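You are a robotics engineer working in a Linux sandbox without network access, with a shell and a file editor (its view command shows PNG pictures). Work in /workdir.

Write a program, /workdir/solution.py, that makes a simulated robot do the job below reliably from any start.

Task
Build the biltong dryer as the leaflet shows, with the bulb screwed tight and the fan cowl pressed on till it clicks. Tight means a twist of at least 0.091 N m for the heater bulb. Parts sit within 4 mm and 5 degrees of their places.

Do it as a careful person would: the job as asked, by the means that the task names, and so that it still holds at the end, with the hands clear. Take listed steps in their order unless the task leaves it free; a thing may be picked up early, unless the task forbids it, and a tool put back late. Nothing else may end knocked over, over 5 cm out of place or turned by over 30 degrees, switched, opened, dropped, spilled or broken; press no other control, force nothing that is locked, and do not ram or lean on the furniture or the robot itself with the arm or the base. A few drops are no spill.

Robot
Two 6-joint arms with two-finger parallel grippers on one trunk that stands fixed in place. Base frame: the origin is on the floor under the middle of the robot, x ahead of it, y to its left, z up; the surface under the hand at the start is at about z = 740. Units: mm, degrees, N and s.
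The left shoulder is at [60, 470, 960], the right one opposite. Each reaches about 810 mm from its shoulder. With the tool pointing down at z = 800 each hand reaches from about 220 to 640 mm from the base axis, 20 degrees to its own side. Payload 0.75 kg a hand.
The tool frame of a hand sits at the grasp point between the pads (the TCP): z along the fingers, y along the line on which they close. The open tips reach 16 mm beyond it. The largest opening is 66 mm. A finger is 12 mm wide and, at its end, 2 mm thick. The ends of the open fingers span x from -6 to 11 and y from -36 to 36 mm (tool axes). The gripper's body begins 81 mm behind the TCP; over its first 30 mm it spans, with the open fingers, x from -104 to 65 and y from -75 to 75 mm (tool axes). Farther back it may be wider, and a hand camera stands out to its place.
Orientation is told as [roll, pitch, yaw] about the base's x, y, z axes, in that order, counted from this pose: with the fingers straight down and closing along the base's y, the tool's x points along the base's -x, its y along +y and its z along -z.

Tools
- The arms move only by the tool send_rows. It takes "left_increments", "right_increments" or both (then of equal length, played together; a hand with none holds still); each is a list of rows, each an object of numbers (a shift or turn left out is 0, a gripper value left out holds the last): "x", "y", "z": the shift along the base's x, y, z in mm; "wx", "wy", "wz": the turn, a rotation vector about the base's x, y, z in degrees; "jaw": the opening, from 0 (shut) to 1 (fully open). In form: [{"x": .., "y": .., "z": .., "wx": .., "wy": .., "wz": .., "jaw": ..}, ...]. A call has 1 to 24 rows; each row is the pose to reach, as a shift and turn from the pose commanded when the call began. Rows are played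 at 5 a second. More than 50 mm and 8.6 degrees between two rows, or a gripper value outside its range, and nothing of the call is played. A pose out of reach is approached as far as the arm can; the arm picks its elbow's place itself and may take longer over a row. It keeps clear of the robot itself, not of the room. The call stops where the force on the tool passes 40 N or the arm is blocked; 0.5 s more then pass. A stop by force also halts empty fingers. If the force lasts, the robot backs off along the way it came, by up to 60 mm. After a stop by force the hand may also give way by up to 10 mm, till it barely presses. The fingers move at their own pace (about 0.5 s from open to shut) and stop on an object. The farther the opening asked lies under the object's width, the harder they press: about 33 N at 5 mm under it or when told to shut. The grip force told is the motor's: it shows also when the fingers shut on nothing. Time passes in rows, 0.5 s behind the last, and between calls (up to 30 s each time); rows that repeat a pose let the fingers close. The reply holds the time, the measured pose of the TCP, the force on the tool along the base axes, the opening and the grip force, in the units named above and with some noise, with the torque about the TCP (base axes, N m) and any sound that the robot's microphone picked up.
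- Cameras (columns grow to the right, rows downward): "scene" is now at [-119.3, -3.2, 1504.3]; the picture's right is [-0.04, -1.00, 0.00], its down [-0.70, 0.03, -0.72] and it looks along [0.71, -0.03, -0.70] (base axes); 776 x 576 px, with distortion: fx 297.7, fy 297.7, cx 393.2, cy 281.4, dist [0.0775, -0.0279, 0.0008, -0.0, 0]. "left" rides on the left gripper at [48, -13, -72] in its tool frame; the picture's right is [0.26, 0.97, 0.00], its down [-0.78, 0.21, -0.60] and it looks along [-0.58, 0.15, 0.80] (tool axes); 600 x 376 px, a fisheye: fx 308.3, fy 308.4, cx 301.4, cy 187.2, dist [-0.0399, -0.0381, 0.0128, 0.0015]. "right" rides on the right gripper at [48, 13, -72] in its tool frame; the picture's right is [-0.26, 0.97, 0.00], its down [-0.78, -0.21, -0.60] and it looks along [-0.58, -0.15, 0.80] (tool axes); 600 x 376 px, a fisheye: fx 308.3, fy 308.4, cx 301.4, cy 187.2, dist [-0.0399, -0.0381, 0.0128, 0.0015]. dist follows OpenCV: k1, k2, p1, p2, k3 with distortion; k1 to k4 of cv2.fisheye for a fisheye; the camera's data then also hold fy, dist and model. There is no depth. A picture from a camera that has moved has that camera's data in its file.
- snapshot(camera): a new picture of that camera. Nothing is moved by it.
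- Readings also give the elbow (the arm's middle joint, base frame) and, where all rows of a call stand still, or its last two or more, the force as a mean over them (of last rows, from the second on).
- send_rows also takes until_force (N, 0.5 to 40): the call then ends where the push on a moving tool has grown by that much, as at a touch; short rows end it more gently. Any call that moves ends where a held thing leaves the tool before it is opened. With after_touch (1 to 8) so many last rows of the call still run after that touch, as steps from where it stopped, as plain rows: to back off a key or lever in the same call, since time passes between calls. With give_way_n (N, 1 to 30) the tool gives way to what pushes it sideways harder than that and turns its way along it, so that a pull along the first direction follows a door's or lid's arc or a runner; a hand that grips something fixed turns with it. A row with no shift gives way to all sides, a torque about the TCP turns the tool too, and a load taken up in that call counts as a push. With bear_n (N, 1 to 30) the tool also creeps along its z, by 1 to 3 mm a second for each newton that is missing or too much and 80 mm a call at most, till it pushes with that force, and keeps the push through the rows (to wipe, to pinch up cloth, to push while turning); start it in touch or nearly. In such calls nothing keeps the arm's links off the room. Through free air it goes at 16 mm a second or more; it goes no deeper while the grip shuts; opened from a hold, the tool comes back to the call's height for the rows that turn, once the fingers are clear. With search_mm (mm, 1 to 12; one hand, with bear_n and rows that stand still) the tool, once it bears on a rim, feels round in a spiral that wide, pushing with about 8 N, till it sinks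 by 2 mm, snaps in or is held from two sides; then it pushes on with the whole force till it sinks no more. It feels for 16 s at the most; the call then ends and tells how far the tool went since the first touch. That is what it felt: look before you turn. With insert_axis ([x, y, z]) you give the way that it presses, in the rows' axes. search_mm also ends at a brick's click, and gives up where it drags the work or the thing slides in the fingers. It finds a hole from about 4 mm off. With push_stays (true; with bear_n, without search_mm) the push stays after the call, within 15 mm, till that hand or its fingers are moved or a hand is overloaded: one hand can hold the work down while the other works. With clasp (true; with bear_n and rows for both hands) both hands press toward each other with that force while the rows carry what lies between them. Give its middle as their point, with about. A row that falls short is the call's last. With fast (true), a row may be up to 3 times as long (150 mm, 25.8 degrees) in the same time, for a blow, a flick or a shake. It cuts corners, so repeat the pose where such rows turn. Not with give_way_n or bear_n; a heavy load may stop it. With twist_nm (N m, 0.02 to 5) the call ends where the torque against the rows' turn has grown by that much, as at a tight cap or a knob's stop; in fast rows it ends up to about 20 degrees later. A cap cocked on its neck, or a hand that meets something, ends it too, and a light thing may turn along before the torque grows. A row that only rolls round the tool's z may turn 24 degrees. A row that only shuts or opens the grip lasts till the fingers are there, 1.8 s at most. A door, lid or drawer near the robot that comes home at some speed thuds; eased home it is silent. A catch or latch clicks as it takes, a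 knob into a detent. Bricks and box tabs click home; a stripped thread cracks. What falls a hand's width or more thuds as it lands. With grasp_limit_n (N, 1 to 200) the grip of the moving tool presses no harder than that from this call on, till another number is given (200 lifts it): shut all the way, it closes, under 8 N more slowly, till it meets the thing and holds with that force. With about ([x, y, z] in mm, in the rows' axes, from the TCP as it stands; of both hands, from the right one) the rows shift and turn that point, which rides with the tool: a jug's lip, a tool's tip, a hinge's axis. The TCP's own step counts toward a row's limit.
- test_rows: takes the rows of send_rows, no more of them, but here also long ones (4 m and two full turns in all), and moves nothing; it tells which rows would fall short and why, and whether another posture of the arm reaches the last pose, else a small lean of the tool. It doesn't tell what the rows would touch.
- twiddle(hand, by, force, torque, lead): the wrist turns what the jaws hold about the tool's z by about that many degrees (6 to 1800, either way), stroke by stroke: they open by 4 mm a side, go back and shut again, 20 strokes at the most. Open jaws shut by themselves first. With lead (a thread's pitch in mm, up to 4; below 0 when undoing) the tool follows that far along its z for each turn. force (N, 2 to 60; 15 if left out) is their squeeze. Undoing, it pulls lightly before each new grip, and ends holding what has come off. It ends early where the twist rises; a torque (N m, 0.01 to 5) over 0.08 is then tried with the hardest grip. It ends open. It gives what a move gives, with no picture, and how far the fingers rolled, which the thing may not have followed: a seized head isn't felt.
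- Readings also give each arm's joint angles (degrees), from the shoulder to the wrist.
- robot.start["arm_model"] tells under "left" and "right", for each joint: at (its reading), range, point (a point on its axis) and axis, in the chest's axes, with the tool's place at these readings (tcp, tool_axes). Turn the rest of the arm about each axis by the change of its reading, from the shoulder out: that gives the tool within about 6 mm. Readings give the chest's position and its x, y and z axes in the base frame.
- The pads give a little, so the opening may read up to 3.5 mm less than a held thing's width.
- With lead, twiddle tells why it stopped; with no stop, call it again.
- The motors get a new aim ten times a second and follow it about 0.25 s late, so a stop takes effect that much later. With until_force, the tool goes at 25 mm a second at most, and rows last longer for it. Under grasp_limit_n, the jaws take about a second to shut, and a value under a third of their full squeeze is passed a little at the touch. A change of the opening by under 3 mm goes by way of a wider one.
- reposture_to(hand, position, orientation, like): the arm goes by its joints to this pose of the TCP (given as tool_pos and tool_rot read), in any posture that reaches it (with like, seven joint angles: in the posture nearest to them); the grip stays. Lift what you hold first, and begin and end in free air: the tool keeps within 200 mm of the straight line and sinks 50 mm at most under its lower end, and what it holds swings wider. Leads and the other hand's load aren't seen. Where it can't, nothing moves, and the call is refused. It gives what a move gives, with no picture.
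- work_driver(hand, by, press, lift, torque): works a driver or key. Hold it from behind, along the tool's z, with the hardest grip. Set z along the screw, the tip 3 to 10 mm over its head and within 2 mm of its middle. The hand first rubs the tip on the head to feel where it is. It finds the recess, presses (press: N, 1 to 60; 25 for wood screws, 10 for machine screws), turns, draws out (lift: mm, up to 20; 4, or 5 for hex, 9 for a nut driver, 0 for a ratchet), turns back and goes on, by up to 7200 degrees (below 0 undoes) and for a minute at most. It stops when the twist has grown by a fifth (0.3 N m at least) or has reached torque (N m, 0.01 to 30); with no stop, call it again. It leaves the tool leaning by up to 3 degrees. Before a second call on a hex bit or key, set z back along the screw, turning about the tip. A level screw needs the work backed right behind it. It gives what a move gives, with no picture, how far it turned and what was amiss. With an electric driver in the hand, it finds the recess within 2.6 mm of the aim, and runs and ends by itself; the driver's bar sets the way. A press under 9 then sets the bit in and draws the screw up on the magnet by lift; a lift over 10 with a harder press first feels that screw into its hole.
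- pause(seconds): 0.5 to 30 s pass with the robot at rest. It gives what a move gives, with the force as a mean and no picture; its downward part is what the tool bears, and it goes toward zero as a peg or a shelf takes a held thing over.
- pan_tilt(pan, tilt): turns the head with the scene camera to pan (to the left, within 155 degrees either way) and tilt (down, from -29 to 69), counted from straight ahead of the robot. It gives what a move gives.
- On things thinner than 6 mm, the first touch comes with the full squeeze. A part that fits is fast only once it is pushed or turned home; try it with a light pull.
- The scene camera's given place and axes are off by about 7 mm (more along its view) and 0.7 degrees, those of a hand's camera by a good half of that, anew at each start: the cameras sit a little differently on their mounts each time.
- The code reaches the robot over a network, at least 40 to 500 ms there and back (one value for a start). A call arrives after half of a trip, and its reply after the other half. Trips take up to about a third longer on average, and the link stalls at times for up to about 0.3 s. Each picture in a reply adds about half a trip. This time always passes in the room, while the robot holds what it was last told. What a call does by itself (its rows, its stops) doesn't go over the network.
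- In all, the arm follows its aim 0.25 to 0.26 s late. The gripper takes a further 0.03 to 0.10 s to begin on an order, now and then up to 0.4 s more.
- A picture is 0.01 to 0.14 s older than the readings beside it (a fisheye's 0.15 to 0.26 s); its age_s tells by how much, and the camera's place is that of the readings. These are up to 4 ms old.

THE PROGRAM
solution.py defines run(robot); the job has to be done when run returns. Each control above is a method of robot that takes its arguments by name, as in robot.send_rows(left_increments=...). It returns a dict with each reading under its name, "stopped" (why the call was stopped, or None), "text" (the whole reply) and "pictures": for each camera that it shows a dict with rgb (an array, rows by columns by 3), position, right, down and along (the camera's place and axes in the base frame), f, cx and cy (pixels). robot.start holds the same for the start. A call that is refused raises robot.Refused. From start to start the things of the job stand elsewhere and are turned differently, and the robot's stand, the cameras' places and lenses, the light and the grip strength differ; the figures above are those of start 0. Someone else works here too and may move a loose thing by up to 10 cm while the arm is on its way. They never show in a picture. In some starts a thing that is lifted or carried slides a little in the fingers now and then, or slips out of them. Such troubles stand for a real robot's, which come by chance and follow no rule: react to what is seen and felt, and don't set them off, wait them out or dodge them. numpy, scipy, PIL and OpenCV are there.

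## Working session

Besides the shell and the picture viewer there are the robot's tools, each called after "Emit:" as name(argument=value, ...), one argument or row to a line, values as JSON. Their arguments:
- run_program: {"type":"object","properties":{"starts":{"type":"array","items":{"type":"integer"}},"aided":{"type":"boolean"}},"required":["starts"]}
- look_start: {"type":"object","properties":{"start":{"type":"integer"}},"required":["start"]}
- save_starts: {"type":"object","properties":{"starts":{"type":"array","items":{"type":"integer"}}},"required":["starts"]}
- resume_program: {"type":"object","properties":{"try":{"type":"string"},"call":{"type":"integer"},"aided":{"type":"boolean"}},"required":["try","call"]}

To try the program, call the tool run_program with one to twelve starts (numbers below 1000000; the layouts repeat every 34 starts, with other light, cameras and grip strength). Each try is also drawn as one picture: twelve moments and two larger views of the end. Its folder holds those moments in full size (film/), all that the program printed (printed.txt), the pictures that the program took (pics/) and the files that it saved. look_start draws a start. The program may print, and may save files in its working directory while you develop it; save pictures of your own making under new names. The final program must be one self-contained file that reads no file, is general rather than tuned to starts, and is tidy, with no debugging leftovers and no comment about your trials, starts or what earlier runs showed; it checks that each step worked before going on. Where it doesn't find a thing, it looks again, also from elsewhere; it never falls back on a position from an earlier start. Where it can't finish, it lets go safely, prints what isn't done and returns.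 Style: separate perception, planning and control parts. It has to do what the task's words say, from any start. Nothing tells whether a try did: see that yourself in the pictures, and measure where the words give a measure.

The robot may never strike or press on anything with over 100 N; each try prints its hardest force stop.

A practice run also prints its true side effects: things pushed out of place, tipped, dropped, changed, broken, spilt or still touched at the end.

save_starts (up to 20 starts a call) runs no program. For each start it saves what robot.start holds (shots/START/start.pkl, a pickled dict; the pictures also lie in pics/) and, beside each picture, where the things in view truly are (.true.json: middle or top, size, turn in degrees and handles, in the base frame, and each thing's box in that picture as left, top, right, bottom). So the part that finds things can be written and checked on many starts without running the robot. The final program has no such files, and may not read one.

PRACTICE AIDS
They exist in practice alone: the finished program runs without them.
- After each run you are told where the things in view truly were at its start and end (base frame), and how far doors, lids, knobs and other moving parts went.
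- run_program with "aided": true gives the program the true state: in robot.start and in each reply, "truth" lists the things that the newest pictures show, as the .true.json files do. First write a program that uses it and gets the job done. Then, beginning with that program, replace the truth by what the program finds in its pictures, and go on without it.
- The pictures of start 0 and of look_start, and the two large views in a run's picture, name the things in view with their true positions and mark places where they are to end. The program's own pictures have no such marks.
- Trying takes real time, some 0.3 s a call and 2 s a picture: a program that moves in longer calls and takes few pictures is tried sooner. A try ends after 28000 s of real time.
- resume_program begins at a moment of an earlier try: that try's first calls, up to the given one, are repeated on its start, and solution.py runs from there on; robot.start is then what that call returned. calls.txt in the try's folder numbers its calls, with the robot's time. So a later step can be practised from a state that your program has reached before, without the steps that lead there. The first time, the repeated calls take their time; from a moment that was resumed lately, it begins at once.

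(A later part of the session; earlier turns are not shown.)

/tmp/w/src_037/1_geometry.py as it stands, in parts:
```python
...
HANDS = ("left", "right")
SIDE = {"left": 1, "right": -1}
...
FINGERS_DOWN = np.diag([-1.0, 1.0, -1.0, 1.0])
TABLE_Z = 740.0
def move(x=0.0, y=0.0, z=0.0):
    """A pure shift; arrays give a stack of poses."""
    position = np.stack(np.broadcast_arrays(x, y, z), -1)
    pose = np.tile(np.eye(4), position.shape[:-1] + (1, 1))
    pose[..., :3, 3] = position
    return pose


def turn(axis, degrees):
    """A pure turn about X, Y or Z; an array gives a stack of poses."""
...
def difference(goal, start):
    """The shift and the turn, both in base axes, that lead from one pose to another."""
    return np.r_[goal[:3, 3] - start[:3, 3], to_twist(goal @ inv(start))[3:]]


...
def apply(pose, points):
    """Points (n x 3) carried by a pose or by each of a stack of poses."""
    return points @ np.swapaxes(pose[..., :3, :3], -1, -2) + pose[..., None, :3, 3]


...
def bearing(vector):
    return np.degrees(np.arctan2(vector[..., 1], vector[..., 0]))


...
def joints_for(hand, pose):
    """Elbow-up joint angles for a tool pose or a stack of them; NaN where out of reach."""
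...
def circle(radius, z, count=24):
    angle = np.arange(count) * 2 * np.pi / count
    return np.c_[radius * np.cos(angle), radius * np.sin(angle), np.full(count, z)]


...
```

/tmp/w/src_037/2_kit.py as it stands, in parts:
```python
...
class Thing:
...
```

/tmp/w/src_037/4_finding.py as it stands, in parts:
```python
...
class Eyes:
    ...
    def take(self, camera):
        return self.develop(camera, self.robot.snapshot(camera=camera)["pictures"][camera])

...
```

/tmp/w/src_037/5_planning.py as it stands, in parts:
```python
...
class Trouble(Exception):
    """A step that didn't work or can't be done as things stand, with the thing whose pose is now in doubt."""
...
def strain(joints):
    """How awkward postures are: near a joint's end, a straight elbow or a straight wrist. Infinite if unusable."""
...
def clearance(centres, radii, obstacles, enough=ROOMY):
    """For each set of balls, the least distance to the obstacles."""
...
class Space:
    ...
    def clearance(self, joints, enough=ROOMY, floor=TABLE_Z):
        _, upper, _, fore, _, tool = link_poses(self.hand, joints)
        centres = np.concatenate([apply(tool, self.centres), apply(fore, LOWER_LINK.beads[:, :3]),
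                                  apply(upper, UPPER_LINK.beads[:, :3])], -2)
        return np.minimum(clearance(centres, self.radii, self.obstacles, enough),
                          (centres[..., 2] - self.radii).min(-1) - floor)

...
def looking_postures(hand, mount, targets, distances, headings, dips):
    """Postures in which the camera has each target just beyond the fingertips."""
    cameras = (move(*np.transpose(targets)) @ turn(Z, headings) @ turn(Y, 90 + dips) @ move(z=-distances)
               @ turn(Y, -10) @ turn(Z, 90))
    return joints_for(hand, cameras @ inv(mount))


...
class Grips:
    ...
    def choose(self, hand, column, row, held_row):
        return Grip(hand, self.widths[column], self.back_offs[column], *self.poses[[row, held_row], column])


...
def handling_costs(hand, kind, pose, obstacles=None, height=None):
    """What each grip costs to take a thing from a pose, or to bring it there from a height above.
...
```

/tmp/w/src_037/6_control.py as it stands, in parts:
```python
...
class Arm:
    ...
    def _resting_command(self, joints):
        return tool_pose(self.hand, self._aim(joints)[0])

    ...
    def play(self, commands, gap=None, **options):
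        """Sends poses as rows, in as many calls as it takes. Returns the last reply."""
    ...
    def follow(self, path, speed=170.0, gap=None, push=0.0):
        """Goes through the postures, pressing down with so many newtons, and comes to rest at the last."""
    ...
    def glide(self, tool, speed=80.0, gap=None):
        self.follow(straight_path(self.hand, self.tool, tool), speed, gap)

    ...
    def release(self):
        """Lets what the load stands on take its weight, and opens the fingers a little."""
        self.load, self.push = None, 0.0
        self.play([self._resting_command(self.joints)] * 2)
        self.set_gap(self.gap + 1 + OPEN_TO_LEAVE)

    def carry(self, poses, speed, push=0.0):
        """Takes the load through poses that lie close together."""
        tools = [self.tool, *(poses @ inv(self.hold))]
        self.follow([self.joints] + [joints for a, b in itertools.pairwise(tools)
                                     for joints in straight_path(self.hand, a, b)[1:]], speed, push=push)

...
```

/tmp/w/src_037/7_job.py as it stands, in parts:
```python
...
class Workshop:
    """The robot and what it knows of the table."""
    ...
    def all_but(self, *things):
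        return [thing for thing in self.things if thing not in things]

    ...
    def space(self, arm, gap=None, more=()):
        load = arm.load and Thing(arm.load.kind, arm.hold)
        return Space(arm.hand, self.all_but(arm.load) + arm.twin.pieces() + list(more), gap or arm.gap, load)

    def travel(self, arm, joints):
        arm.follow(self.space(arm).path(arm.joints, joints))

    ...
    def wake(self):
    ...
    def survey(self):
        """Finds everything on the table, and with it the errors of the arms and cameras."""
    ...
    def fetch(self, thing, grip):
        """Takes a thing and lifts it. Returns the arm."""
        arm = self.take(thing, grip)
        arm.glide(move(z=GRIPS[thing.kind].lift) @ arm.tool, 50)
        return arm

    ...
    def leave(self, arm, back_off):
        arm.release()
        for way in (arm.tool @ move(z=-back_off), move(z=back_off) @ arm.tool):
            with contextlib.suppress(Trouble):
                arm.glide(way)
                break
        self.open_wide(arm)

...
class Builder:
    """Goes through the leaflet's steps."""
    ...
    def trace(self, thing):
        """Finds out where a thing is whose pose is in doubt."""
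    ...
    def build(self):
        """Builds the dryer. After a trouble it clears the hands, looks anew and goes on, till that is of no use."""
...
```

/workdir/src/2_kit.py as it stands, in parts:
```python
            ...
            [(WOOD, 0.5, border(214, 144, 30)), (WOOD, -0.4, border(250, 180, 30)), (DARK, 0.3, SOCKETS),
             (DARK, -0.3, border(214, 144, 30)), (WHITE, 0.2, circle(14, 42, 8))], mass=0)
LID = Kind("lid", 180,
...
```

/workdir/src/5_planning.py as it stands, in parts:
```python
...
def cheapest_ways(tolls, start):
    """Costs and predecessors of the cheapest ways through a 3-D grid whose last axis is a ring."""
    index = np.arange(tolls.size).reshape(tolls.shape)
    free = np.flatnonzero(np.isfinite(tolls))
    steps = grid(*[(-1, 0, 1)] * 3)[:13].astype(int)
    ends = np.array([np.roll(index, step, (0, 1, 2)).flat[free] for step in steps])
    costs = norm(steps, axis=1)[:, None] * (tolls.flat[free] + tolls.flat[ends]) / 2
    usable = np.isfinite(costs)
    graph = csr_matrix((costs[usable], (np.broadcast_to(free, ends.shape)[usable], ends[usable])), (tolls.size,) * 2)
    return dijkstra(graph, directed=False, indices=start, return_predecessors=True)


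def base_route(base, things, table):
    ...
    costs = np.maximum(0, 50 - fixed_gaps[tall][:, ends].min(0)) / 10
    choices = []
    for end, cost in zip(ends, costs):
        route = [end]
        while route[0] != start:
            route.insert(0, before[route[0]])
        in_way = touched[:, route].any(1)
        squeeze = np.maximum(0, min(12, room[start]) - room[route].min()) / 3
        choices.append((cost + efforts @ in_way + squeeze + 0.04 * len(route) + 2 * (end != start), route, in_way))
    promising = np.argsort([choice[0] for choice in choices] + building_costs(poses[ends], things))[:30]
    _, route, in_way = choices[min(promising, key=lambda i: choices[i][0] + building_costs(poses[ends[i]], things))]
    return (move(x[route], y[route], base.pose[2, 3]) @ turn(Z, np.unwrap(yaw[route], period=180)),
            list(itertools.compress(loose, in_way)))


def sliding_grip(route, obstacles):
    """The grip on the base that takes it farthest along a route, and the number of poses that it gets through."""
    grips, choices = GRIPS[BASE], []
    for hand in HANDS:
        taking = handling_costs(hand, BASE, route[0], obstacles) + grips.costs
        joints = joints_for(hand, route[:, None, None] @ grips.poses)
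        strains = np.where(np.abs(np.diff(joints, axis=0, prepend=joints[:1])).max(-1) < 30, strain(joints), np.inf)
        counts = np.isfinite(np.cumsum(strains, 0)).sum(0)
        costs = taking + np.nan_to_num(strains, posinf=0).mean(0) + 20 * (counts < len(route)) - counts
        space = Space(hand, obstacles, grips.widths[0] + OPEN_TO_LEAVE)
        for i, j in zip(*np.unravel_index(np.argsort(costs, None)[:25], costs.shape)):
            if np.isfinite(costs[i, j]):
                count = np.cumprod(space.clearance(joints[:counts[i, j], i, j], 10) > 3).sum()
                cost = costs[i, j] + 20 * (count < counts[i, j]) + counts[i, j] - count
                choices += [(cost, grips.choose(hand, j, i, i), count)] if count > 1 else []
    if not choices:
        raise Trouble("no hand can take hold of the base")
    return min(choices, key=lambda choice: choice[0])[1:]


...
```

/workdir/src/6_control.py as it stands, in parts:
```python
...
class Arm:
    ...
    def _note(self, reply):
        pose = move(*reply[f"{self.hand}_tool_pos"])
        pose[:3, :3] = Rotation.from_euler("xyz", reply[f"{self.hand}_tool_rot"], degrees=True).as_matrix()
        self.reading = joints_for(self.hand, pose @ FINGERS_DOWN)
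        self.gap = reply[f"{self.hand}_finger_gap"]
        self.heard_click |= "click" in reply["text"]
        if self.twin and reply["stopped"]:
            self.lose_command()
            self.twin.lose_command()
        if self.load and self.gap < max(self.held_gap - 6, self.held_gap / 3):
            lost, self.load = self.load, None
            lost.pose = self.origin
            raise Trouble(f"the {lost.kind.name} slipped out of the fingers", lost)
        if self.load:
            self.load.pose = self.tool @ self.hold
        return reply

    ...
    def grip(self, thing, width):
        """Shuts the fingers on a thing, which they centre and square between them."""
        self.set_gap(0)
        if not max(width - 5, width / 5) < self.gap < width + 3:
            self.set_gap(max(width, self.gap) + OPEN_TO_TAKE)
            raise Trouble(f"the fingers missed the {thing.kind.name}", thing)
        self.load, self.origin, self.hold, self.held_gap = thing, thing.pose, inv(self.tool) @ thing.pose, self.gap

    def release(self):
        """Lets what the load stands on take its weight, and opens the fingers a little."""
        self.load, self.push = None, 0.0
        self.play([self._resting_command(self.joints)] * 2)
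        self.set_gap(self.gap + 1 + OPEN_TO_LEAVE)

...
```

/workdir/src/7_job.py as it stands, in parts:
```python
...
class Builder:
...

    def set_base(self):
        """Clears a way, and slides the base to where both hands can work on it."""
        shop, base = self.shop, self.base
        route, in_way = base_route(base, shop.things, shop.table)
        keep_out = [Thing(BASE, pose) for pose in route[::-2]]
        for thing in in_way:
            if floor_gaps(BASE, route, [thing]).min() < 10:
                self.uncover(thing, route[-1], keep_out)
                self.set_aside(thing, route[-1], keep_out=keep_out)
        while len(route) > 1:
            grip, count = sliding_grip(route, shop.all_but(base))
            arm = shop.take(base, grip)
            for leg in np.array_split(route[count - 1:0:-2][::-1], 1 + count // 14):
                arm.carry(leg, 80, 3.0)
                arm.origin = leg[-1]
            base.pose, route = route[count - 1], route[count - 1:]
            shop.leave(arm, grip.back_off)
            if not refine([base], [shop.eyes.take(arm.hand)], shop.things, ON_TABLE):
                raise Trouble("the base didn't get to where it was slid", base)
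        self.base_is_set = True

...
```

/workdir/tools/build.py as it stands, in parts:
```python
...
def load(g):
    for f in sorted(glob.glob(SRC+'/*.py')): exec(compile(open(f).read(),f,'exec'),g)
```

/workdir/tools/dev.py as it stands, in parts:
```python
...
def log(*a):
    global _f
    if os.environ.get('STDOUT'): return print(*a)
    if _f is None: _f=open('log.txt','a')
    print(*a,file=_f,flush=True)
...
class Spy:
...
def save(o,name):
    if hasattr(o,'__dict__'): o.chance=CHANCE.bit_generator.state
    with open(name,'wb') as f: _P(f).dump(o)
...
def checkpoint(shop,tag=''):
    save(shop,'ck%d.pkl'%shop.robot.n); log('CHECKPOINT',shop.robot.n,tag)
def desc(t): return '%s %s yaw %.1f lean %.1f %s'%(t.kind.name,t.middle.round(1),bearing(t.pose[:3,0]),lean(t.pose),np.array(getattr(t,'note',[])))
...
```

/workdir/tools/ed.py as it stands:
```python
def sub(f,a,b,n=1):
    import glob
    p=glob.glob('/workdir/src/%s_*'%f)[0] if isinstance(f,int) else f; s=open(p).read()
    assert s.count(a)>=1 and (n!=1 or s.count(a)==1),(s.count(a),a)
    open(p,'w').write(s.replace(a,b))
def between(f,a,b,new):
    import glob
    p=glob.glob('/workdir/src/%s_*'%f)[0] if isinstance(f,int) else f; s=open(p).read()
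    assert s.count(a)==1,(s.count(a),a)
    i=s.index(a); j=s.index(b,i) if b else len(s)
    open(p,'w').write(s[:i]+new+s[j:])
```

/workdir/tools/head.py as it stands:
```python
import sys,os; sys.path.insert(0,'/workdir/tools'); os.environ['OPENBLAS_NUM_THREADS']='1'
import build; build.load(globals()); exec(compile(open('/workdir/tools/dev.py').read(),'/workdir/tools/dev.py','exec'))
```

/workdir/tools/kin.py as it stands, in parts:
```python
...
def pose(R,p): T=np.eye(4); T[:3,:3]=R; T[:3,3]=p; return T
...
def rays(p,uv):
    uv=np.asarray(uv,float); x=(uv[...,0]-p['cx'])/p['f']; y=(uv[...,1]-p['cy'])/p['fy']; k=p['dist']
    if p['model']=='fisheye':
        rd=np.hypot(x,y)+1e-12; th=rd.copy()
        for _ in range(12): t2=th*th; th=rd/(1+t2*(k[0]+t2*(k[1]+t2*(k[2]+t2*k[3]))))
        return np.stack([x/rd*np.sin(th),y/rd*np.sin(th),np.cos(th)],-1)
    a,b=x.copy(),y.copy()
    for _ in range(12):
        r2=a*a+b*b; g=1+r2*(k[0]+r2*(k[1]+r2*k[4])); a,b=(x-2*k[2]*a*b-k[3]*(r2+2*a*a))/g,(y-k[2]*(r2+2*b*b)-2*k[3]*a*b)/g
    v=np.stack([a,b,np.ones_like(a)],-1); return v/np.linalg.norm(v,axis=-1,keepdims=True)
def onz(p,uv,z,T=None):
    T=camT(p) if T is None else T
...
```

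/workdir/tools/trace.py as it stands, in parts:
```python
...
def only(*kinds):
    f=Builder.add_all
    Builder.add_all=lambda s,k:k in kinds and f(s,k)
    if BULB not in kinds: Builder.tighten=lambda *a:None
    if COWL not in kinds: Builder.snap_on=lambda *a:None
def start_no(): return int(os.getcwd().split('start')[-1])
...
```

Emit:
run_program(
  starts=[38,43,45,35,37,39,42,44],
  aided=true,
)

```text
start 38: the program ran to its end; ended at 143 s after 43 calls; force stops 0; side effects: bd lid is still touched; picture: runs/038_start38/film.png
truly, at the start (base frame, mm): dryer base middle [541.0, 18.0, 765.0], turned 4.0 degrees; corner post middle [569.0, -189.0, 845.0], turned -99.0 degrees; corner post middle [559.0, -249.0, 845.0], turned -99.0 degrees; corner post middle [550.0, -308.0, 845.0], turned -99.0 degrees; corner post middle [540.0, -367.0, 845.0], turned -99.0 degrees; notched pane middle [535.0, 323.0, 837.0], turned -96.0 degrees; mesh panel middle [456.0, 332.0, 837.0], turned -96.0 degrees; notched pane middle [575.0, 319.0, 837.0], turned -96.0 degrees; mesh panel middle [495.0, 327.0, 837.0], turned -96.0 degrees; hanging rod middle [328.0, -230.0, 745.0], turned -75.0 degrees; hanging rod middle [641.0, -200.0, 745.0], turned 94.0 degrees; hanging rod middle [324.0, -373.0, 763.0], turned 92.0 degrees; bulb shield middle [289.0, -510.0, 773.0], turned 177.0 degrees; drip dish middle [320.0, 88.0, 749.0], turned -66.0 degrees; drip dish middle [302.0, -349.0, 749.0], turned -3.0 degrees; dryer lid middle [330.0, 311.0, 754.0], turned -91.0 degrees
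truly, at the end (base frame, mm): dryer base middle [541.0, 18.0, 765.0], turned 4.0 degrees; corner post middle [569.0, -189.0, 845.0], turned -99.0 degrees; corner post middle [559.0, -249.0, 845.0], turned -99.0 degrees; corner post middle [550.0, -308.0, 845.0], turned -99.0 degrees; corner post middle [540.0, -367.0, 845.0], turned -99.0 degrees; notched pane middle [535.0, 323.0, 837.0], turned -96.0 degrees; mesh panel middle [456.0, 332.0, 837.0], turned -96.0 degrees; notched pane middle [575.0, 319.0, 837.0], turned -96.0 degrees; mesh panel middle [495.0, 327.0, 837.0], turned -96.0 degrees; hanging rod middle [328.0, -230.0, 745.0], turned -75.0 degrees; hanging rod middle [641.0, -200.0, 745.0], turned 94.0 degrees; hanging rod middle [324.0, -373.0, 763.0], turned 92.0 degrees; bulb shield middle [289.0, -510.0, 773.0], turned 177.0 degrees; drip dish middle [320.0, 88.0, 749.0], turned -66.0 degrees; drip dish middle [302.0, -349.0, 749.0], turned -3.0 degrees; dryer lid middle [333.0, 310.0, 787.0], turned -91.0 degrees
EXC Trouble("the left arm doesn't reach")

start 43: the program ran to its end; ended at 179 s after 65 calls; force stops 0; side effects: none; picture: runs/038_start43/film.png
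truly, at the start (base frame, mm): dryer base middle [588.0, 162.0, 765.0], turned -98.0 degrees; corner post middle [647.0, -118.0, 845.0], turned -82.0 degrees; corner post middle [655.0, -178.0, 845.0], turned -82.0 degrees; corner post middle [664.0, -237.0, 845.0], turned -82.0 degrees; corner post middle [672.0, -297.0, 845.0], turned -82.0 degrees; notched pane middle [588.0, 433.0, 837.0], turned -96.0 degrees; mesh panel middle [508.0, 441.0, 837.0], turned -96.0 degrees; notched pane middle [628.0, 429.0, 837.0], turned -96.0 degrees; mesh panel middle [548.0, 437.0, 837.0], turned -96.0 degrees; hanging rod middle [335.0, -74.0, 745.0], turned -159.0 degrees; hanging rod middle [497.0, -78.0, 762.0], turned -72.0 degrees; hanging rod middle [442.0, -387.0, 745.0], turned -156.0 degrees; bulb shield middle [317.0, -22.0, 773.0], turned 16.0 degrees; drip dish middle [404.0, 129.0, 749.0], turned 4.0 degrees; drip dish middle [324.0, -150.0, 749.0], turned -14.0 degrees; dryer lid middle [359.0, 358.0, 754.0], turned -89.0 degrees
truly, at the end (base frame, mm): dryer base middle [588.0, 162.0, 765.0], turned -98.0 degrees; corner post middle [647.0, -118.0, 845.0], turned -82.0 degrees; corner post middle [655.0, -178.0, 845.0], turned -82.0 degrees; corner post middle [664.0, -237.0, 845.0], turned -82.0 degrees; corner post middle [672.0, -297.0, 845.0], turned -82.0 degrees; notched pane middle [588.0, 433.0, 837.0], turned -96.0 degrees; mesh panel middle [508.0, 441.0, 837.0], turned -96.0 degrees; notched pane middle [628.0, 429.0, 837.0], turned -96.0 degrees; mesh panel middle [548.0, 437.0, 837.0], turned -96.0 degrees; hanging rod middle [335.0, -74.0, 745.0], turned -159.0 degrees; hanging rod middle [497.0, -78.0, 762.0], turned -72.0 degrees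; hanging rod middle [442.0, -387.0, 745.0], turned -156.0 degrees; bulb shield middle [317.0, -22.0, 773.0], turned 16.0 degrees; drip dish middle [404.0, 129.0, 749.0], turned 4.0 degrees; drip dish middle [324.0, -150.0, 749.0], turned -14.0 degrees; dryer lid middle [359.0, 358.0, 754.0], turned -89.0 degrees

start 45: the program ran to its end; ended at 127 s after 43 calls; force stops 0; side effects: bd lid is still touched; picture: runs/038_start45/film.png
truly, at the start (base frame, mm): dryer base middle [439.0, 161.0, 765.0], turned -91.0 degrees; corner post middle [529.0, -38.0, 845.0], turned -91.0 degrees; corner post middle [528.0, -98.0, 845.0], turned -91.0 degrees; corner post middle [527.0, -158.0, 845.0], turned -91.0 degrees; corner post middle [526.0, -218.0, 845.0], turned -91.0 degrees; notched pane middle [640.0, 386.0, 837.0], turned -77.0 degrees; mesh panel middle [562.0, 367.0, 837.0], turned -77.0 degrees; notched pane middle [679.0, 395.0, 837.0], turned -77.0 degrees; mesh panel middle [601.0, 376.0, 837.0], turned -77.0 degrees; hanging rod middle [591.0, 58.0, 745.0], turned -138.0 degrees; hanging rod middle [335.0, -158.0, 745.0], turned 88.0 degrees; hanging rod middle [643.0, -195.0, 745.0], turned 84.0 degrees; bulb shield middle [303.0, -309.0, 773.0], turned -87.0 degrees; drip dish middle [277.0, 47.0, 749.0], turned -95.0 degrees; drip dish middle [254.0, -183.0, 749.0], turned 15.0 degrees; dryer lid middle [336.0, 438.0, 754.0], turned -85.0 degrees
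truly, at the end (base frame, mm): dryer base middle [439.0, 161.0, 765.0], turned -91.0 degrees; corner post middle [529.0, -38.0, 845.0], turned -91.0 degrees; corner post middle [528.0, -98.0, 845.0], turned -91.0 degrees; corner post middle [527.0, -158.0, 845.0], turned -91.0 degrees; corner post middle [526.0, -218.0, 845.0], turned -91.0 degrees; notched pane middle [640.0, 386.0, 837.0], turned -77.0 degrees; mesh panel middle [562.0, 367.0, 837.0], turned -77.0 degrees; notched pane middle [679.0, 395.0, 837.0], turned -77.0 degrees; mesh panel middle [601.0, 376.0, 837.0], turned -77.0 degrees; hanging rod middle [591.0, 58.0, 745.0], turned -138.0 degrees; hanging rod middle [335.0, -158.0, 745.0], turned 88.0 degrees; hanging rod middle [643.0, -195.0, 745.0], turned 84.0 degrees; bulb shield middle [303.0, -309.0, 773.0], turned -87.0 degrees; drip dish middle [277.0, 47.0, 749.0], turned -95.0 degrees; drip dish middle [254.0, -183.0, 749.0], turned 15.0 degrees; dryer lid middle [339.0, 439.0, 787.0], turned -84.0 degrees
EXC Trouble("the left arm doesn't reach")

start 35: the program ran to its end; ended at 278 s after 98 calls; force stops 1, the hardest at 40 N; side effects: bd base is still touched; picture: runs/038_start35/film.png
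truly, at the start (base frame, mm): dryer base middle [681.0, 255.0, 765.0], turned 139.0 degrees; corner post middle [522.0, -3.0, 845.0], turned -85.0 degrees; corner post middle [527.0, -63.0, 845.0], turned -85.0 degrees; corner post middle [532.0, -123.0, 845.0], turned -85.0 degrees; corner post middle [537.0, -182.0, 845.0], turned -85.0 degrees; notched pane middle [578.0, 529.0, 837.0], turned -70.0 degrees; mesh panel middle [503.0, 501.0, 837.0], turned -70.0 degrees; notched pane middle [616.0, 542.0, 837.0], turned -70.0 degrees; mesh panel middle [540.0, 515.0, 837.0], turned -70.0 degrees; hanging rod middle [563.0, -249.0, 745.0], turned 8.0 degrees; hanging rod middle [385.0, 115.0, 745.0], turned -64.0 degrees; hanging rod middle [441.0, 9.0, 762.0], turned -91.0 degrees; bulb shield middle [483.0, -320.0, 773.0], turned 105.0 degrees; drip dish middle [420.0, 196.0, 749.0], turned -41.0 degrees; drip dish middle [295.0, -85.0, 749.0], turned -13.0 degrees; dryer lid middle [349.0, 385.0, 754.0], turned -99.0 degrees
truly, at the end (base frame, mm): dryer base middle [678.0, 252.0, 765.0], turned 141.0 degrees; corner post middle [522.0, -3.0, 845.0], turned -85.0 degrees; corner post middle [527.0, -63.0, 845.0], turned -85.0 degrees; corner post middle [532.0, -123.0, 845.0], turned -85.0 degrees; corner post middle [537.0, -182.0, 845.0], turned -85.0 degrees; notched pane middle [578.0, 529.0, 837.0], turned -70.0 degrees; mesh panel middle [503.0, 501.0, 837.0], turned -70.0 degrees; notched pane middle [616.0, 542.0, 837.0], turned -70.0 degrees; mesh panel middle [540.0, 515.0, 837.0], turned -70.0 degrees; hanging rod middle [563.0, -249.0, 745.0], turned 8.0 degrees; hanging rod middle [441.0, 9.0, 762.0], turned -91.0 degrees; bulb shield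 middle [483.0, -320.0, 773.0], turned 105.0 degrees; drip dish middle [371.0, 598.0, 749.0], turned 60.0 degrees; drip dish middle [295.0, -85.0, 749.0], turned -13.0 degrees; dryer lid middle [349.0, 385.0, 754.0], turned -99.0 degrees; dryer fan middle [300.0, -202.0, 752.0], turned -14.0 degrees
EXC Trouble('the left arm was stopped: stopped in row 4 (left hand): the force on the tool passed its limit at 40 N (the readings are from after the stop); the commanded pose is now the measured one')

start 37: the program ran to its end; ended at 164 s after 62 calls; force stops 1, the hardest at 40 N; side effects: bd base is still touched; picture: runs/038_start37/film.png
truly, at the start (base frame, mm): dryer base middle [526.0, 78.0, 765.0], turned 9.0 degrees; corner post middle [589.0, -113.0, 845.0], turned -92.0 degrees; corner post middle [587.0, -173.0, 845.0], turned -92.0 degrees; corner post middle [585.0, -233.0, 845.0], turned -92.0 degrees; corner post middle [583.0, -293.0, 845.0], turned -92.0 degrees; notched pane middle [643.0, 326.0, 837.0], turned -79.0 degrees; mesh panel middle [564.0, 310.0, 837.0], turned -79.0 degrees; notched pane middle [682.0, 334.0, 837.0], turned -79.0 degrees; mesh panel middle [603.0, 318.0, 837.0], turned -79.0 degrees; hanging rod middle [335.0, -188.0, 763.0], turned 119.0 degrees; hanging rod middle [669.0, -259.0, 745.0], turned -106.0 degrees; hanging rod middle [501.0, -147.0, 761.0], turned 89.0 degrees; bulb shield middle [563.0, -389.0, 773.0], turned -81.0 degrees; drip dish middle [368.0, -434.0, 749.0], turned -97.0 degrees; drip dish middle [314.0, -184.0, 749.0], turned 13.0 degrees; dryer lid middle [370.0, 335.0, 754.0], turned -85.0 degrees
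truly, at the end (base frame, mm): dryer base middle [520.0, 80.0, 765.0], turned 13.0 degrees; corner post middle [589.0, -113.0, 845.0], turned -92.0 degrees; corner post middle [587.0, -173.0, 845.0], turned -92.0 degrees; corner post middle [585.0, -233.0, 845.0], turned -92.0 degrees; corner post middle [583.0, -293.0, 845.0], turned -92.0 degrees; notched pane middle [643.0, 326.0, 837.0], turned -79.0 degrees; mesh panel middle [564.0, 310.0, 837.0], turned -79.0 degrees; notched pane middle [682.0, 334.0, 837.0], turned -79.0 degrees; mesh panel middle [603.0, 318.0, 837.0], turned -79.0 degrees; hanging rod middle [335.0, -188.0, 763.0], turned 119.0 degrees; hanging rod middle [669.0, -259.0, 745.0], turned -106.0 degrees; hanging rod middle [501.0, -147.0, 761.0], turned 89.0 degrees; bulb shield middle [563.0, -389.0, 773.0], turned -81.0 degrees; drip dish middle [368.0, -434.0, 749.0], turned -97.0 degrees; drip dish middle [314.0, -184.0, 749.0], turned 13.0 degrees; dryer lid middle [370.0, 335.0, 754.0], turned -85.0 degrees
EXC Trouble('the left arm was stopped: stopped in row 5 (left hand): the force on the tool passed its limit at 40 N (the readings are from after the stop); the commanded pose is now the measured one')

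start 39: the program ran to its end; ended at 230 s after 82 calls; force stops 1, the hardest at 40 N; side effects: bd base is still touched; picture: runs/038_start39/film.png
truly, at the start (base frame, mm): dryer base middle [654.0, 195.0, 765.0], turned 175.0 degrees; corner post middle [551.0, -85.0, 845.0], turned -78.0 degrees; corner post middle [564.0, -143.0, 845.0], turned -78.0 degrees; corner post middle [576.0, -202.0, 845.0], turned -78.0 degrees; corner post middle [589.0, -261.0, 845.0], turned -78.0 degrees; notched pane middle [565.0, 411.0, 837.0], turned -66.0 degrees; mesh panel middle [492.0, 379.0, 837.0], turned -66.0 degrees; notched pane middle [601.0, 427.0, 837.0], turned -66.0 degrees; mesh panel middle [528.0, 395.0, 837.0], turned -66.0 degrees; hanging rod middle [404.0, 133.0, 745.0], turned 148.0 degrees; hanging rod middle [422.0, 22.0, 745.0], turned -133.0 degrees; hanging rod middle [239.0, -384.0, 745.0], turned 99.0 degrees; bulb shield middle [386.0, -298.0, 773.0], turned 4.0 degrees; drip dish middle [526.0, 5.0, 749.0], turned 71.0 degrees; drip dish middle [491.0, -364.0, 749.0], turned 15.0 degrees; dryer lid middle [326.0, 400.0, 754.0], turned -98.0 degrees
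truly, at the end (base frame, mm): dryer base middle [654.0, 196.0, 765.0], turned 175.0 degrees; corner post middle [551.0, -85.0, 845.0], turned -78.0 degrees; corner post middle [564.0, -143.0, 845.0], turned -78.0 degrees; corner post middle [576.0, -202.0, 845.0], turned -78.0 degrees; corner post middle [589.0, -261.0, 845.0], turned -78.0 degrees; notched pane middle [565.0, 411.0, 837.0], turned -66.0 degrees; mesh panel middle [492.0, 379.0, 837.0], turned -66.0 degrees; notched pane middle [601.0, 427.0, 837.0], turned -66.0 degrees; mesh panel middle [528.0, 395.0, 837.0], turned -66.0 degrees; hanging rod middle [367.0, 577.0, 745.0], turned 164.0 degrees; hanging rod middle [480.0, 621.0, 745.0], turned -30.0 degrees; hanging rod middle [239.0, -384.0, 745.0], turned 99.0 degrees; bulb shield middle [386.0, -298.0, 773.0], turned 4.0 degrees; drip dish middle [526.0, 5.0, 749.0], turned 71.0 degrees; drip dish middle [491.0, -364.0, 749.0], turned 15.0 degrees; dryer lid middle [326.0, 400.0, 754.0], turned -98.0 degrees
EXC Trouble('the left arm was stopped: stopped in row 5 (left hand): the force on the tool passed its limit at 40 N (the readings are from after the stop); the commanded pose is now the measured one')

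start 42: the program ran to its end; ended at 261 s after 102 calls; force stops 1, the hardest at 40 N; side effects: bd base is still touched; picture: runs/038_start42/film.png
truly, at the start (base frame, mm): dryer base middle [566.0, 123.0, 765.0], turned 3.0 degrees; corner post middle [563.0, -135.0, 845.0], turned -102.0 degrees; corner post middle [550.0, -194.0, 845.0], turned -102.0 degrees; corner post middle [538.0, -253.0, 845.0], turned -102.0 degrees; corner post middle [525.0, -311.0, 845.0], turned -102.0 degrees; notched pane middle [579.0, 353.0, 837.0], turned -76.0 degrees; mesh panel middle [502.0, 333.0, 837.0], turned -76.0 degrees; notched pane middle [618.0, 363.0, 837.0], turned -76.0 degrees; mesh panel middle [540.0, 343.0, 837.0], turned -76.0 degrees; hanging rod middle [330.0, 178.0, 745.0], turned -61.0 degrees; hanging rod middle [335.0, -164.0, 745.0], turned 98.0 degrees; hanging rod middle [579.0, -22.0, 745.0], turned 153.0 degrees; bulb shield middle [345.0, -370.0, 773.0], turned 65.0 degrees; drip dish middle [386.0, 14.0, 749.0], turned 117.0 degrees; drip dish middle [286.0, -186.0, 749.0], turned -7.0 degrees; dryer lid middle [366.0, 422.0, 754.0], turned -91.0 degrees
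truly, at the end (base frame, mm): dryer base middle [557.0, 123.0, 765.0], turned -1.0 degrees; corner post middle [563.0, -135.0, 845.0], turned -102.0 degrees; corner post middle [550.0, -194.0, 845.0], turned -102.0 degrees; corner post middle [538.0, -253.0, 845.0], turned -102.0 degrees; corner post middle [525.0, -311.0, 845.0], turned -102.0 degrees; notched pane middle [579.0, 353.0, 837.0], turned -76.0 degrees; mesh panel middle [502.0, 333.0, 837.0], turned -76.0 degrees; notched pane middle [618.0, 363.0, 837.0], turned -76.0 degrees; mesh panel middle [540.0, 343.0, 837.0], turned -76.0 degrees; hanging rod middle [307.0, 636.0, 745.0], turned -45.0 degrees; hanging rod middle [335.0, -164.0, 745.0], turned 98.0 degrees; hanging rod middle [579.0, -22.0, 745.0], turned 153.0 degrees; bulb shield middle [345.0, -370.0, 773.0], turned 65.0 degrees; drip dish middle [441.0, -423.0, 749.0], turned 0.0 degrees; drip dish middle [286.0, -186.0, 749.0], turned -7.0 degrees; dryer lid middle [366.0, 422.0, 754.0], turned -91.0 degrees
EXC Trouble('the left arm was stopped: stopped in row 3 (left hand): the force on the tool passed its limit at 40 N (the readings are from after the stop); the commanded pose is now the measured one')

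start 44: the program ran to its end; ended at 139 s after 46 calls; force stops 1, the hardest at 40 N; side effects: bd base is still touched; picture: runs/038_start44/film.png
truly, at the start (base frame, mm): dryer base middle [525.0, 104.0, 765.0], turned -3.0 degrees; corner post middle [644.0, -91.0, 845.0], turned -85.0 degrees; corner post middle [650.0, -151.0, 845.0], turned -85.0 degrees; corner post middle [655.0, -210.0, 845.0], turned -85.0 degrees; corner post middle [660.0, -270.0, 845.0], turned -85.0 degrees; notched pane middle [644.0, 372.0, 837.0], turned -65.0 degrees; mesh panel middle [572.0, 338.0, 837.0], turned -65.0 degrees; notched pane middle [680.0, 389.0, 837.0], turned -65.0 degrees; mesh panel middle [608.0, 355.0, 837.0], turned -65.0 degrees; hanging rod middle [316.0, -111.0, 761.0], turned 112.0 degrees; hanging rod middle [376.0, -448.0, 745.0], turned 127.0 degrees; hanging rod middle [399.0, -276.0, 745.0], turned 85.0 degrees; bulb shield middle [470.0, -459.0, 773.0], turned -165.0 degrees; drip dish middle [331.0, -137.0, 749.0], turned -1.0 degrees; drip dish middle [331.0, -286.0, 749.0], turned 16.0 degrees; dryer lid middle [356.0, 333.0, 754.0], turned -84.0 degrees
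truly, at the end (base frame, mm): dryer base middle [524.0, 106.0, 765.0], turned -3.0 degrees; corner post middle [644.0, -91.0, 845.0], turned -85.0 degrees; corner post middle [650.0, -151.0, 845.0], turned -85.0 degrees; corner post middle [655.0, -210.0, 845.0], turned -85.0 degrees; corner post middle [660.0, -270.0, 845.0], turned -85.0 degrees; notched pane middle [644.0, 372.0, 837.0], turned -65.0 degrees; mesh panel middle [572.0, 338.0, 837.0], turned -65.0 degrees; notched pane middle [680.0, 389.0, 837.0], turned -65.0 degrees; mesh panel middle [608.0, 355.0, 837.0], turned -65.0 degrees; hanging rod middle [316.0, -111.0, 761.0], turned 112.0 degrees; hanging rod middle [376.0, -448.0, 745.0], turned 127.0 degrees; hanging rod middle [399.0, -276.0, 745.0], turned 85.0 degrees; bulb shield middle [470.0, -459.0, 773.0], turned -165.0 degrees; drip dish middle [331.0, -137.0, 749.0], turned -1.0 degrees; drip dish middle [331.0, -286.0, 749.0], turned 16.0 degrees; dryer lid middle [356.0, 333.0, 754.0], turned -84.0 degrees
EXC Trouble('the left arm was stopped: stopped in row 7 (left hand): the force on the tool passed its limit at 40 N (the readings are from after the stop); the commanded pose is now the measured one')
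```

```bash
cd /workdir; for s in 35 37 39 42 44; do echo "== $s"; grep -v snapshot runs/038_start$s/log.txt | sed -n '/TAKE base/,/TROUBLE/p' | tail -7 | cut -c1-170 | sed 's/  */ /g; s/cpu[0-9.]* //' | grep -v -E 'TROUBLE|settled'; done; grep -E 'views|WEIGH' runs/038_start43/log.txt; ls runs/038_start43/pics | tail -9; tail -qn1 /tmp/w/dump*.txt | cut -c1-100
```

```text
== 35
#95 send l 2 t272.9 [680.2, 259.8, 793.8] F [7.5, -2.8, 0.5] gap 45.4 
#96 send l 9 t275.5 [685.5, 259.0, 803.5] F [16.2, -5.7, -11.8] gap 45.4 
 refine base:0.81(213) (-0.2 0.2 0 0 0.1 -0.1)
LIFTED base [685.1 257.8 772.5] yaw -41.2 lean 0.6 [0.52 0.91] slid [-0.2 0.3 0.1 -0. 0. -0.1] [([686.0, 254.0, 774.0], 139.0, 1)]
#98 send l 21 t277.5 [677.4, 256.4, 793.7] F [-24.7, 8.5, -1.5] gap 45.4 stopped in row 4 (left hand): the force on the tool passed its limit at 40 N ; CM 
== 37
#59 send l 2 t159.7 [521.0, 90.0, 789.1] F [-7.6, 7.6, 0.0] gap 45.1 
#60 send l 9 t162.1 [523.9, 88.9, 794.5] F [19.0, -15.4, -12.0] gap 45.1 
 refine base:0.84(189) (0.4 -0.2 0 0 0 -0.1)
LIFTED base [532.7 77.1 770.2] yaw 8.5 lean 0.3 [0.73 0.93] slid [ 0.6 -0.1 0. 0.1 -0. -0.2] [([529.0, 77.0, 771.0], 9.0, 1)]
#62 send l 24 t163.6 [516.0, 91.5, 788.8] F [-13.7, 11.9, 0.5] gap 45.1 stopped in row 5 (left hand): the force on the tool passed its limit at 40 N ; CM 
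== 39
#78 send l 2 t222.4 [613.1, 176.9, 826.8] F [9.1, -5.2, -1.7] gap 58.4 
#79 send l 11 t225.3 [645.0, 184.4, 793.0] F [6.0, -4.8, -2.0] gap 58.4 
#80 send l 3 t226.7 [643.7, 184.8, 792.5] F [-7.4, 4.8, -0.3] gap 58.4 
#81 send l 2 t227.9 [643.8, 184.4, 792.9] F [-12.9, 9.7, -0.3] gap 44.0 
#82 send l 9 t229.6 [643.5, 184.5, 793.0] F [4.1, -2.5, 0.4] gap 44.2 stopped in row 5 (left hand): the force on the tool passed its limit at 40 N ; CM 
== 42
#99 send l 2 t257.1 [572.8, 131.0, 800.6] F [-3.7, 1.1, -0.3] gap 43.9 
#100 send l 9 t259.5 [576.8, 129.5, 809.3] F [10.9, -5.9, -14.0] gap 43.9 
 refine base:0.80(217) (0.2 -0.2 -0.2 0 0.2 0.1)
LIFTED base [578.2 124.8 772.2] yaw 3.6 lean 0.1 [0.69 0.94] slid [ 0.2 -0.3 -0.1 0.1 0.2 0. ] [([571.0, 121.0, 773.0], 3.0, 0)]
#102 send l 14 t260.8 [563.5, 131.0, 801.6] F [-3.2, 3.8, 1.4] gap 43.7 stopped in row 3 (left hand): the force on the tool passed its limit at 40 N ; CM 
== 44
 refine base:0.96(202) (0 -0.4 1 0 0.1 0.1)
#43 send l 2 t132.6 [503.7, 100.4, 830.0] F [7.0, -7.7, 0.8] gap 58.1 
#44 send l 11 t135.4 [517.9, 100.1, 792.6] F [-2.0, 2.0, -2.6] gap 58.1 
#45 send l 2 t136.6 [517.2, 100.0, 792.3] F [-2.6, 2.3, -0.7] gap 45.1 
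#46 send l 9 t138.5 [515.8, 102.1, 792.6] F [-3.6, 4.1, 0.7] gap 45.1 stopped in row 7 (left hand): the force on the tool passed its limit at 40 N ; CM 
WEIGH cowl [-3.8   1.21 -0.9  -2.21 -0.14 -0.24  0.03] [-4.1   0.21 -0.4   3.48 -0.52 -0.35  0.13]
views 0
views 0
views 0
views 0
047_right.png
050_right.json
050_right.png
057_left.json
057_left.png
073_left.json
073_left.png
082_left.json
082_left.png
EXC Trouble("the fan can't be taken anywhere")
EXC Trouble('the left arm was stopped: stopped in row 6 (left hand): the force on the tool passed it
EXC IndexError('list index out of range')
EXC IndexError('list index out of range')
  relate lid:0.60(244)/0.81(116) base:0.00(0)/0.00(0) post:0.00(0)/0.34(28) post:0.00(0)/0.00(0) pos
```

```bash
cd /workdir; sed -n 1,200p src/1_geometry.py | grep -E '^def |^class |^[A-Z_, ]+ =|^import|^from|"""' | cut -c1-150 | head -70; cat > /tmp/w/e.py <<'E'
exec(open('/workdir/tools/ed.py').read())
sub(2,'circle(14, 42, 8))], mass=0)','circle(14, 42, 8))], mass=0.55)')
between(7,'        while len(route) > 1:\n','        self.base_is_set = True','''        for _ in range(12):
            if len(route) > 1:
                self.slide_base(route)
                route = rest_of_route(route, base.pose)
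        if len(route) > 1:
            raise Trouble("the base doesn't get to where it is slid", base)
''')
sub(7,'''    def set_base(self):''','''    def slide_base(self, route):
        """Slides the base along a route as far as one grip holds. It is too heavy to lift, so the hand only eases it."""
        shop, base = self.shop, self.base
        grip, count = sliding_grip(route, shop.all_but(base))
        arm = shop.take(base, grip)
        for leg in legs_of(route[:count]):
            arm.carry(leg, 80)
            arm.origin = base.pose
            if not refine([base], [shop.eyes.take(arm.hand)], shop.things, NUDGED):
                raise Trouble("the base doesn't follow the hand", base)
            if np.any(np.abs(difference(base.pose, arm.origin)) > (3, 3, 2.5, 5, 5, 5)):
                break
        slip = inv(arm.origin) @ base.pose
        arm.unload()
        base.pose = flat_on_table(base.pose @ slip)
        shop.leave(arm, grip.back_off)
        if not refine([base], [shop.eyes.take(arm.hand)], shop.things, ON_TABLE):
            raise Trouble("the base isn't where it was left", base)

    def set_base(self):''')
sub(5,'''def sliding_grip(''','''def flat_on_table(pose):
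    return move(*pose[:2, 3], TABLE_Z) @ turn(Z, bearing(pose[:3, 0]))


def legs_of(route):
    """Splits a route into legs of at most about 80 mm or 20 degrees."""
    steps = np.array([difference(after, before) for before, after in itertools.pairwise(route)])
    numbers = np.cumsum(np.maximum(norm(steps[:, :2], axis=1) / 80, np.abs(steps[:, 5]) / 20)).astype(int)
    return [route[1:][numbers == number][::-2][::-1] for number in np.unique(numbers)]


def rest_of_route(route, pose):
    """The route from a pose on, which lies on it or near it."""
    gaps = norm(apply(route, SOCKETS) - apply(pose, SOCKETS), axis=2).max(1)
    return np.concatenate([[pose], route[np.flatnonzero(gaps <= max(gaps.min(), 9)).max() + 1:]])


def sliding_grip(''')
sub(6,'''    def release(self):
        """Lets what the load stands on take its weight, and opens the fingers a little."""
        self.load, self.push = None, 0.0
        self.play([self._resting_command(self.joints)] * 2)
''','''    def release(self):
        """Lets what the load stands on take its weight, and opens the fingers a little."""
        self.load, self.push = None, 0.0
        self.play([self._resting_command(self.joints)] * 2)
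''')
sub(7,'''        slip = inv(arm.origin) @ base.pose
        arm.unload()
        base.pose = flat_on_table(base.pose @ slip)
''','''        base.pose = flat_on_table(base.pose)
''')
sub(5,'''    costs = norm(steps, axis=1)[:, None] * (tolls''','''    costs = (norm(steps, axis=1) + 1.5 * ~steps[:, :2].any(1))[:, None] * (tolls''')
sub(5,'''through a 3-D grid whose last axis is a ring."""''','''through a grid of x, y and yaw. Turning on the spot costs more."""''')
sub(5,'''+ squeeze + 0.04 * len(route) + 2''','''+ squeeze + 0.04 * len(route) + 0.12 * turning + 2''')
sub(5,'''        choices.append((cost + efforts''','''        turning = np.count_nonzero(np.diff(yaw[route]))
        choices.append((cost + efforts''')
sub(6,'"click" in reply["text"]','any(sound in reply["text"] for sound in ("heard: snap", "click"))')
sub(6,'''< self.gap < width + 3:''','''< self.gap < width + (7 if thing.kind in PANELS else 3):''')
sub(6,'''inv(self.tool) @ thing.pose, self.gap''','''inv(self.tool) @ thing.pose, min(self.gap, width)''')
E
python /tmp/w/e.py; grep -a -o "heard[^\\]\{0,80\}" runs/037_start37/replies.pkl | head -2
cat > solution.py <<'E'
exec(open('/workdir/tools/head.py').read()); exec(open('/workdir/tools/trace.py').read())
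MINUTES=14
def weigh(arm,robot,step=12):
    home=arm.tool; out=[]
    for dz in (step,0,-step,0):
        goal=move(z=dz)@home; arm.glide(goal,40); out.append((robot.last[arm.hand+'_ft_force'][2],*difference(arm.tool,goal)))
    log('WEIGH',arm.load and arm.load.kind.name,np.array(out[1]),np.array(out[3]))
def under(shop,kind):
    t,=shop.all(kind); hand=min(HANDS,key=lambda h:handling_costs(h,kind,t.pose,shop.all_but(t)).min())
    c=handling_costs(hand,kind,t.pose,shop.all_but(t))+GRIPS[kind].costs; i,j=np.unravel_index(c.argmin(),c.shape)
    arm=shop.arms[hand]; P=joints_for(hand,move(390,70*SIDE[hand],1010)@FINGERS_DOWN)*[1,1,1,1,1,0]; shop.travel(arm,P); weigh(arm,shop.robot)
    arm=shop.fetch(t,GRIPS[kind].choose(hand,j,i,i)); shop.travel(arm,P); weigh(arm,shop.robot)
    k=3000; T=move(CHANCE.uniform(330,420,k),CHANCE.uniform(50,150,k)*SIDE[hand],1090)@turn(Z,CHANCE.uniform(-95,-60,k)*SIDE[hand])@turn(Y,CHANCE.uniform(90,110,k))@turn(Z,CHANCE.choice([90,-90],k))
    J=joints_for(hand,T); J=J[np.argsort(np.nan_to_num(strain(J),nan=1e9))[:100]]; J=J[shop.space(arm).clearance(J)>30]; arm.follow([arm.joints,P-[0,8,0,0,0,0],J[0]]); w=arm.twin
    for n in range(3):
        k=4000; J=looking_postures(w.hand,w.calibration.mount,t.pose[:3,3]+np.zeros((k,3)),CHANCE.uniform(140,170,k)+60*(kind is LID),bearing(t.pose[:3,2])+CHANCE.uniform(-40,40,k),CHANCE.uniform(-10,30,k))
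        J=J[np.isfinite(strain(J))][:800]; J=J[shop.space(w).clearance(J)>22]; log('views',len(J))
        if len(J):
          with contextlib.suppress(Trouble):
            shop.travel(w,J[0]); pics=[shop.eyes.take(hand),shop.eyes.take(w.hand)]; save((pics,t,shop.things),'under%d.pkl'%n)
_r=refine
def refine(group,*a):
    p=group[0].pose; r=_r(group,*a)
    if group[0].kind is BASE: log('BASE',desc(group[0])[:40],difference(group[0].pose,p).round(1))
    return r
_b=base_route
def base_route(*a): r=_b(*a); log('ROUTE',len(r[0]),desc(Thing(BASE,r[0][-1]))); return r
@guarded
def run(robot):
    shop=Workshop(Spy(robot)); shop.wake(); shop.survey(); checkpoint(shop,'survey')
    b=Builder(shop); n=start_no()
    if n in (38,45): under(shop,LID)
    elif n in (43,47): under(shop,COWL)
    else: only(); b.build()
E
```

```text
"""Builds the biltong dryer with two soft arms and three cameras.
"""
import collections
import contextlib
import itertools
import cv2
import numpy as np
from numpy.linalg import inv, norm
from scipy.optimize import least_squares
from scipy.optimize import linear_sum_assignment
from scipy.sparse import csr_matrix
from scipy.sparse.csgraph import dijkstra
from scipy.spatial import ConvexHull
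from scipy.spatial.transform import Rotation
X, Y, Z = range(3)
HANDS = ("left", "right")
SIDE = {"left": 1, "right": -1}
SHOULDER = {hand: np.array([60.0, 470.0 * SIDE[hand], 960.0]) for hand in HANDS}
UPPER_ARM, FOREARM, HAND_LENGTH, ELBOW_KINK = 305.86, 300.0, 199.76, 11.23
JOINT_LOW = np.array([-175.0, -104.0, 2.0, -175.0, -105.0, -175.0])
JOINT_HIGH = np.array([175.0, 70.0, 178.0, 175.0, 126.0, 175.0])
FINGERS_DOWN = np.diag([-1.0, 1.0, -1.0, 1.0])
TABLE_Z = 740.0
def move(x=0.0, y=0.0, z=0.0):
    """A pure shift; arrays give a stack of poses."""
def turn(axis, degrees):
    """A pure turn about X, Y or Z; an array gives a stack of poses."""
def from_twist(twist):
    """The pose for a shift and a rotation vector."""
def to_twist(pose):
def difference(goal, start):
    """The shift and the turn, both in base axes, that lead from one pose to another."""
def displaced(pose, twist):
    """The inverse of difference: the pose shifted, and turned about its own origin."""
def apply(pose, points):
    """Points (n x 3) carried by a pose or by each of a stack of poses."""
def unit(vectors):
def bearing(vector):
def wrap(degrees, period=360.0):
def lean(pose):
    """The angle between a pose's z axis and the vertical."""
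def grid(*axes):
    """Every combination of the given values, one to a row."""
def link_poses(hand, joints):
    """Frames of the waist, upper arm, elbow, forearm, wrist and tool."""
def tool_pose(hand, joints):
def joints_for(hand, pose):
    """Elbow-up joint angles for a tool pose or a stack of them; NaN where out of reach."""
def screws(pose):
    """How points move, as a twist about the base's origin, for a unit step along and about each axis."""
def joint_screws(hand, joints):
    """The same for a step of one degree in each joint."""
def jacobian(hand, joints, point):
    """The shift of a point on the tool and the tool's turn, for a step of one degree in each joint."""
class Solid:
    """A convex piece of one colour. Marks are only seen; they are too thin to be in the way."""
        """The edges that bound the solid as seen from the eye."""
        """How far each ray goes before it enters; infinite where it misses."""
        """Signed distance to the solid; beyond a sloping edge it comes out a little short."""
        """Balls (x, y, z, radius) that fill the solid."""
heard: snap
heard
```

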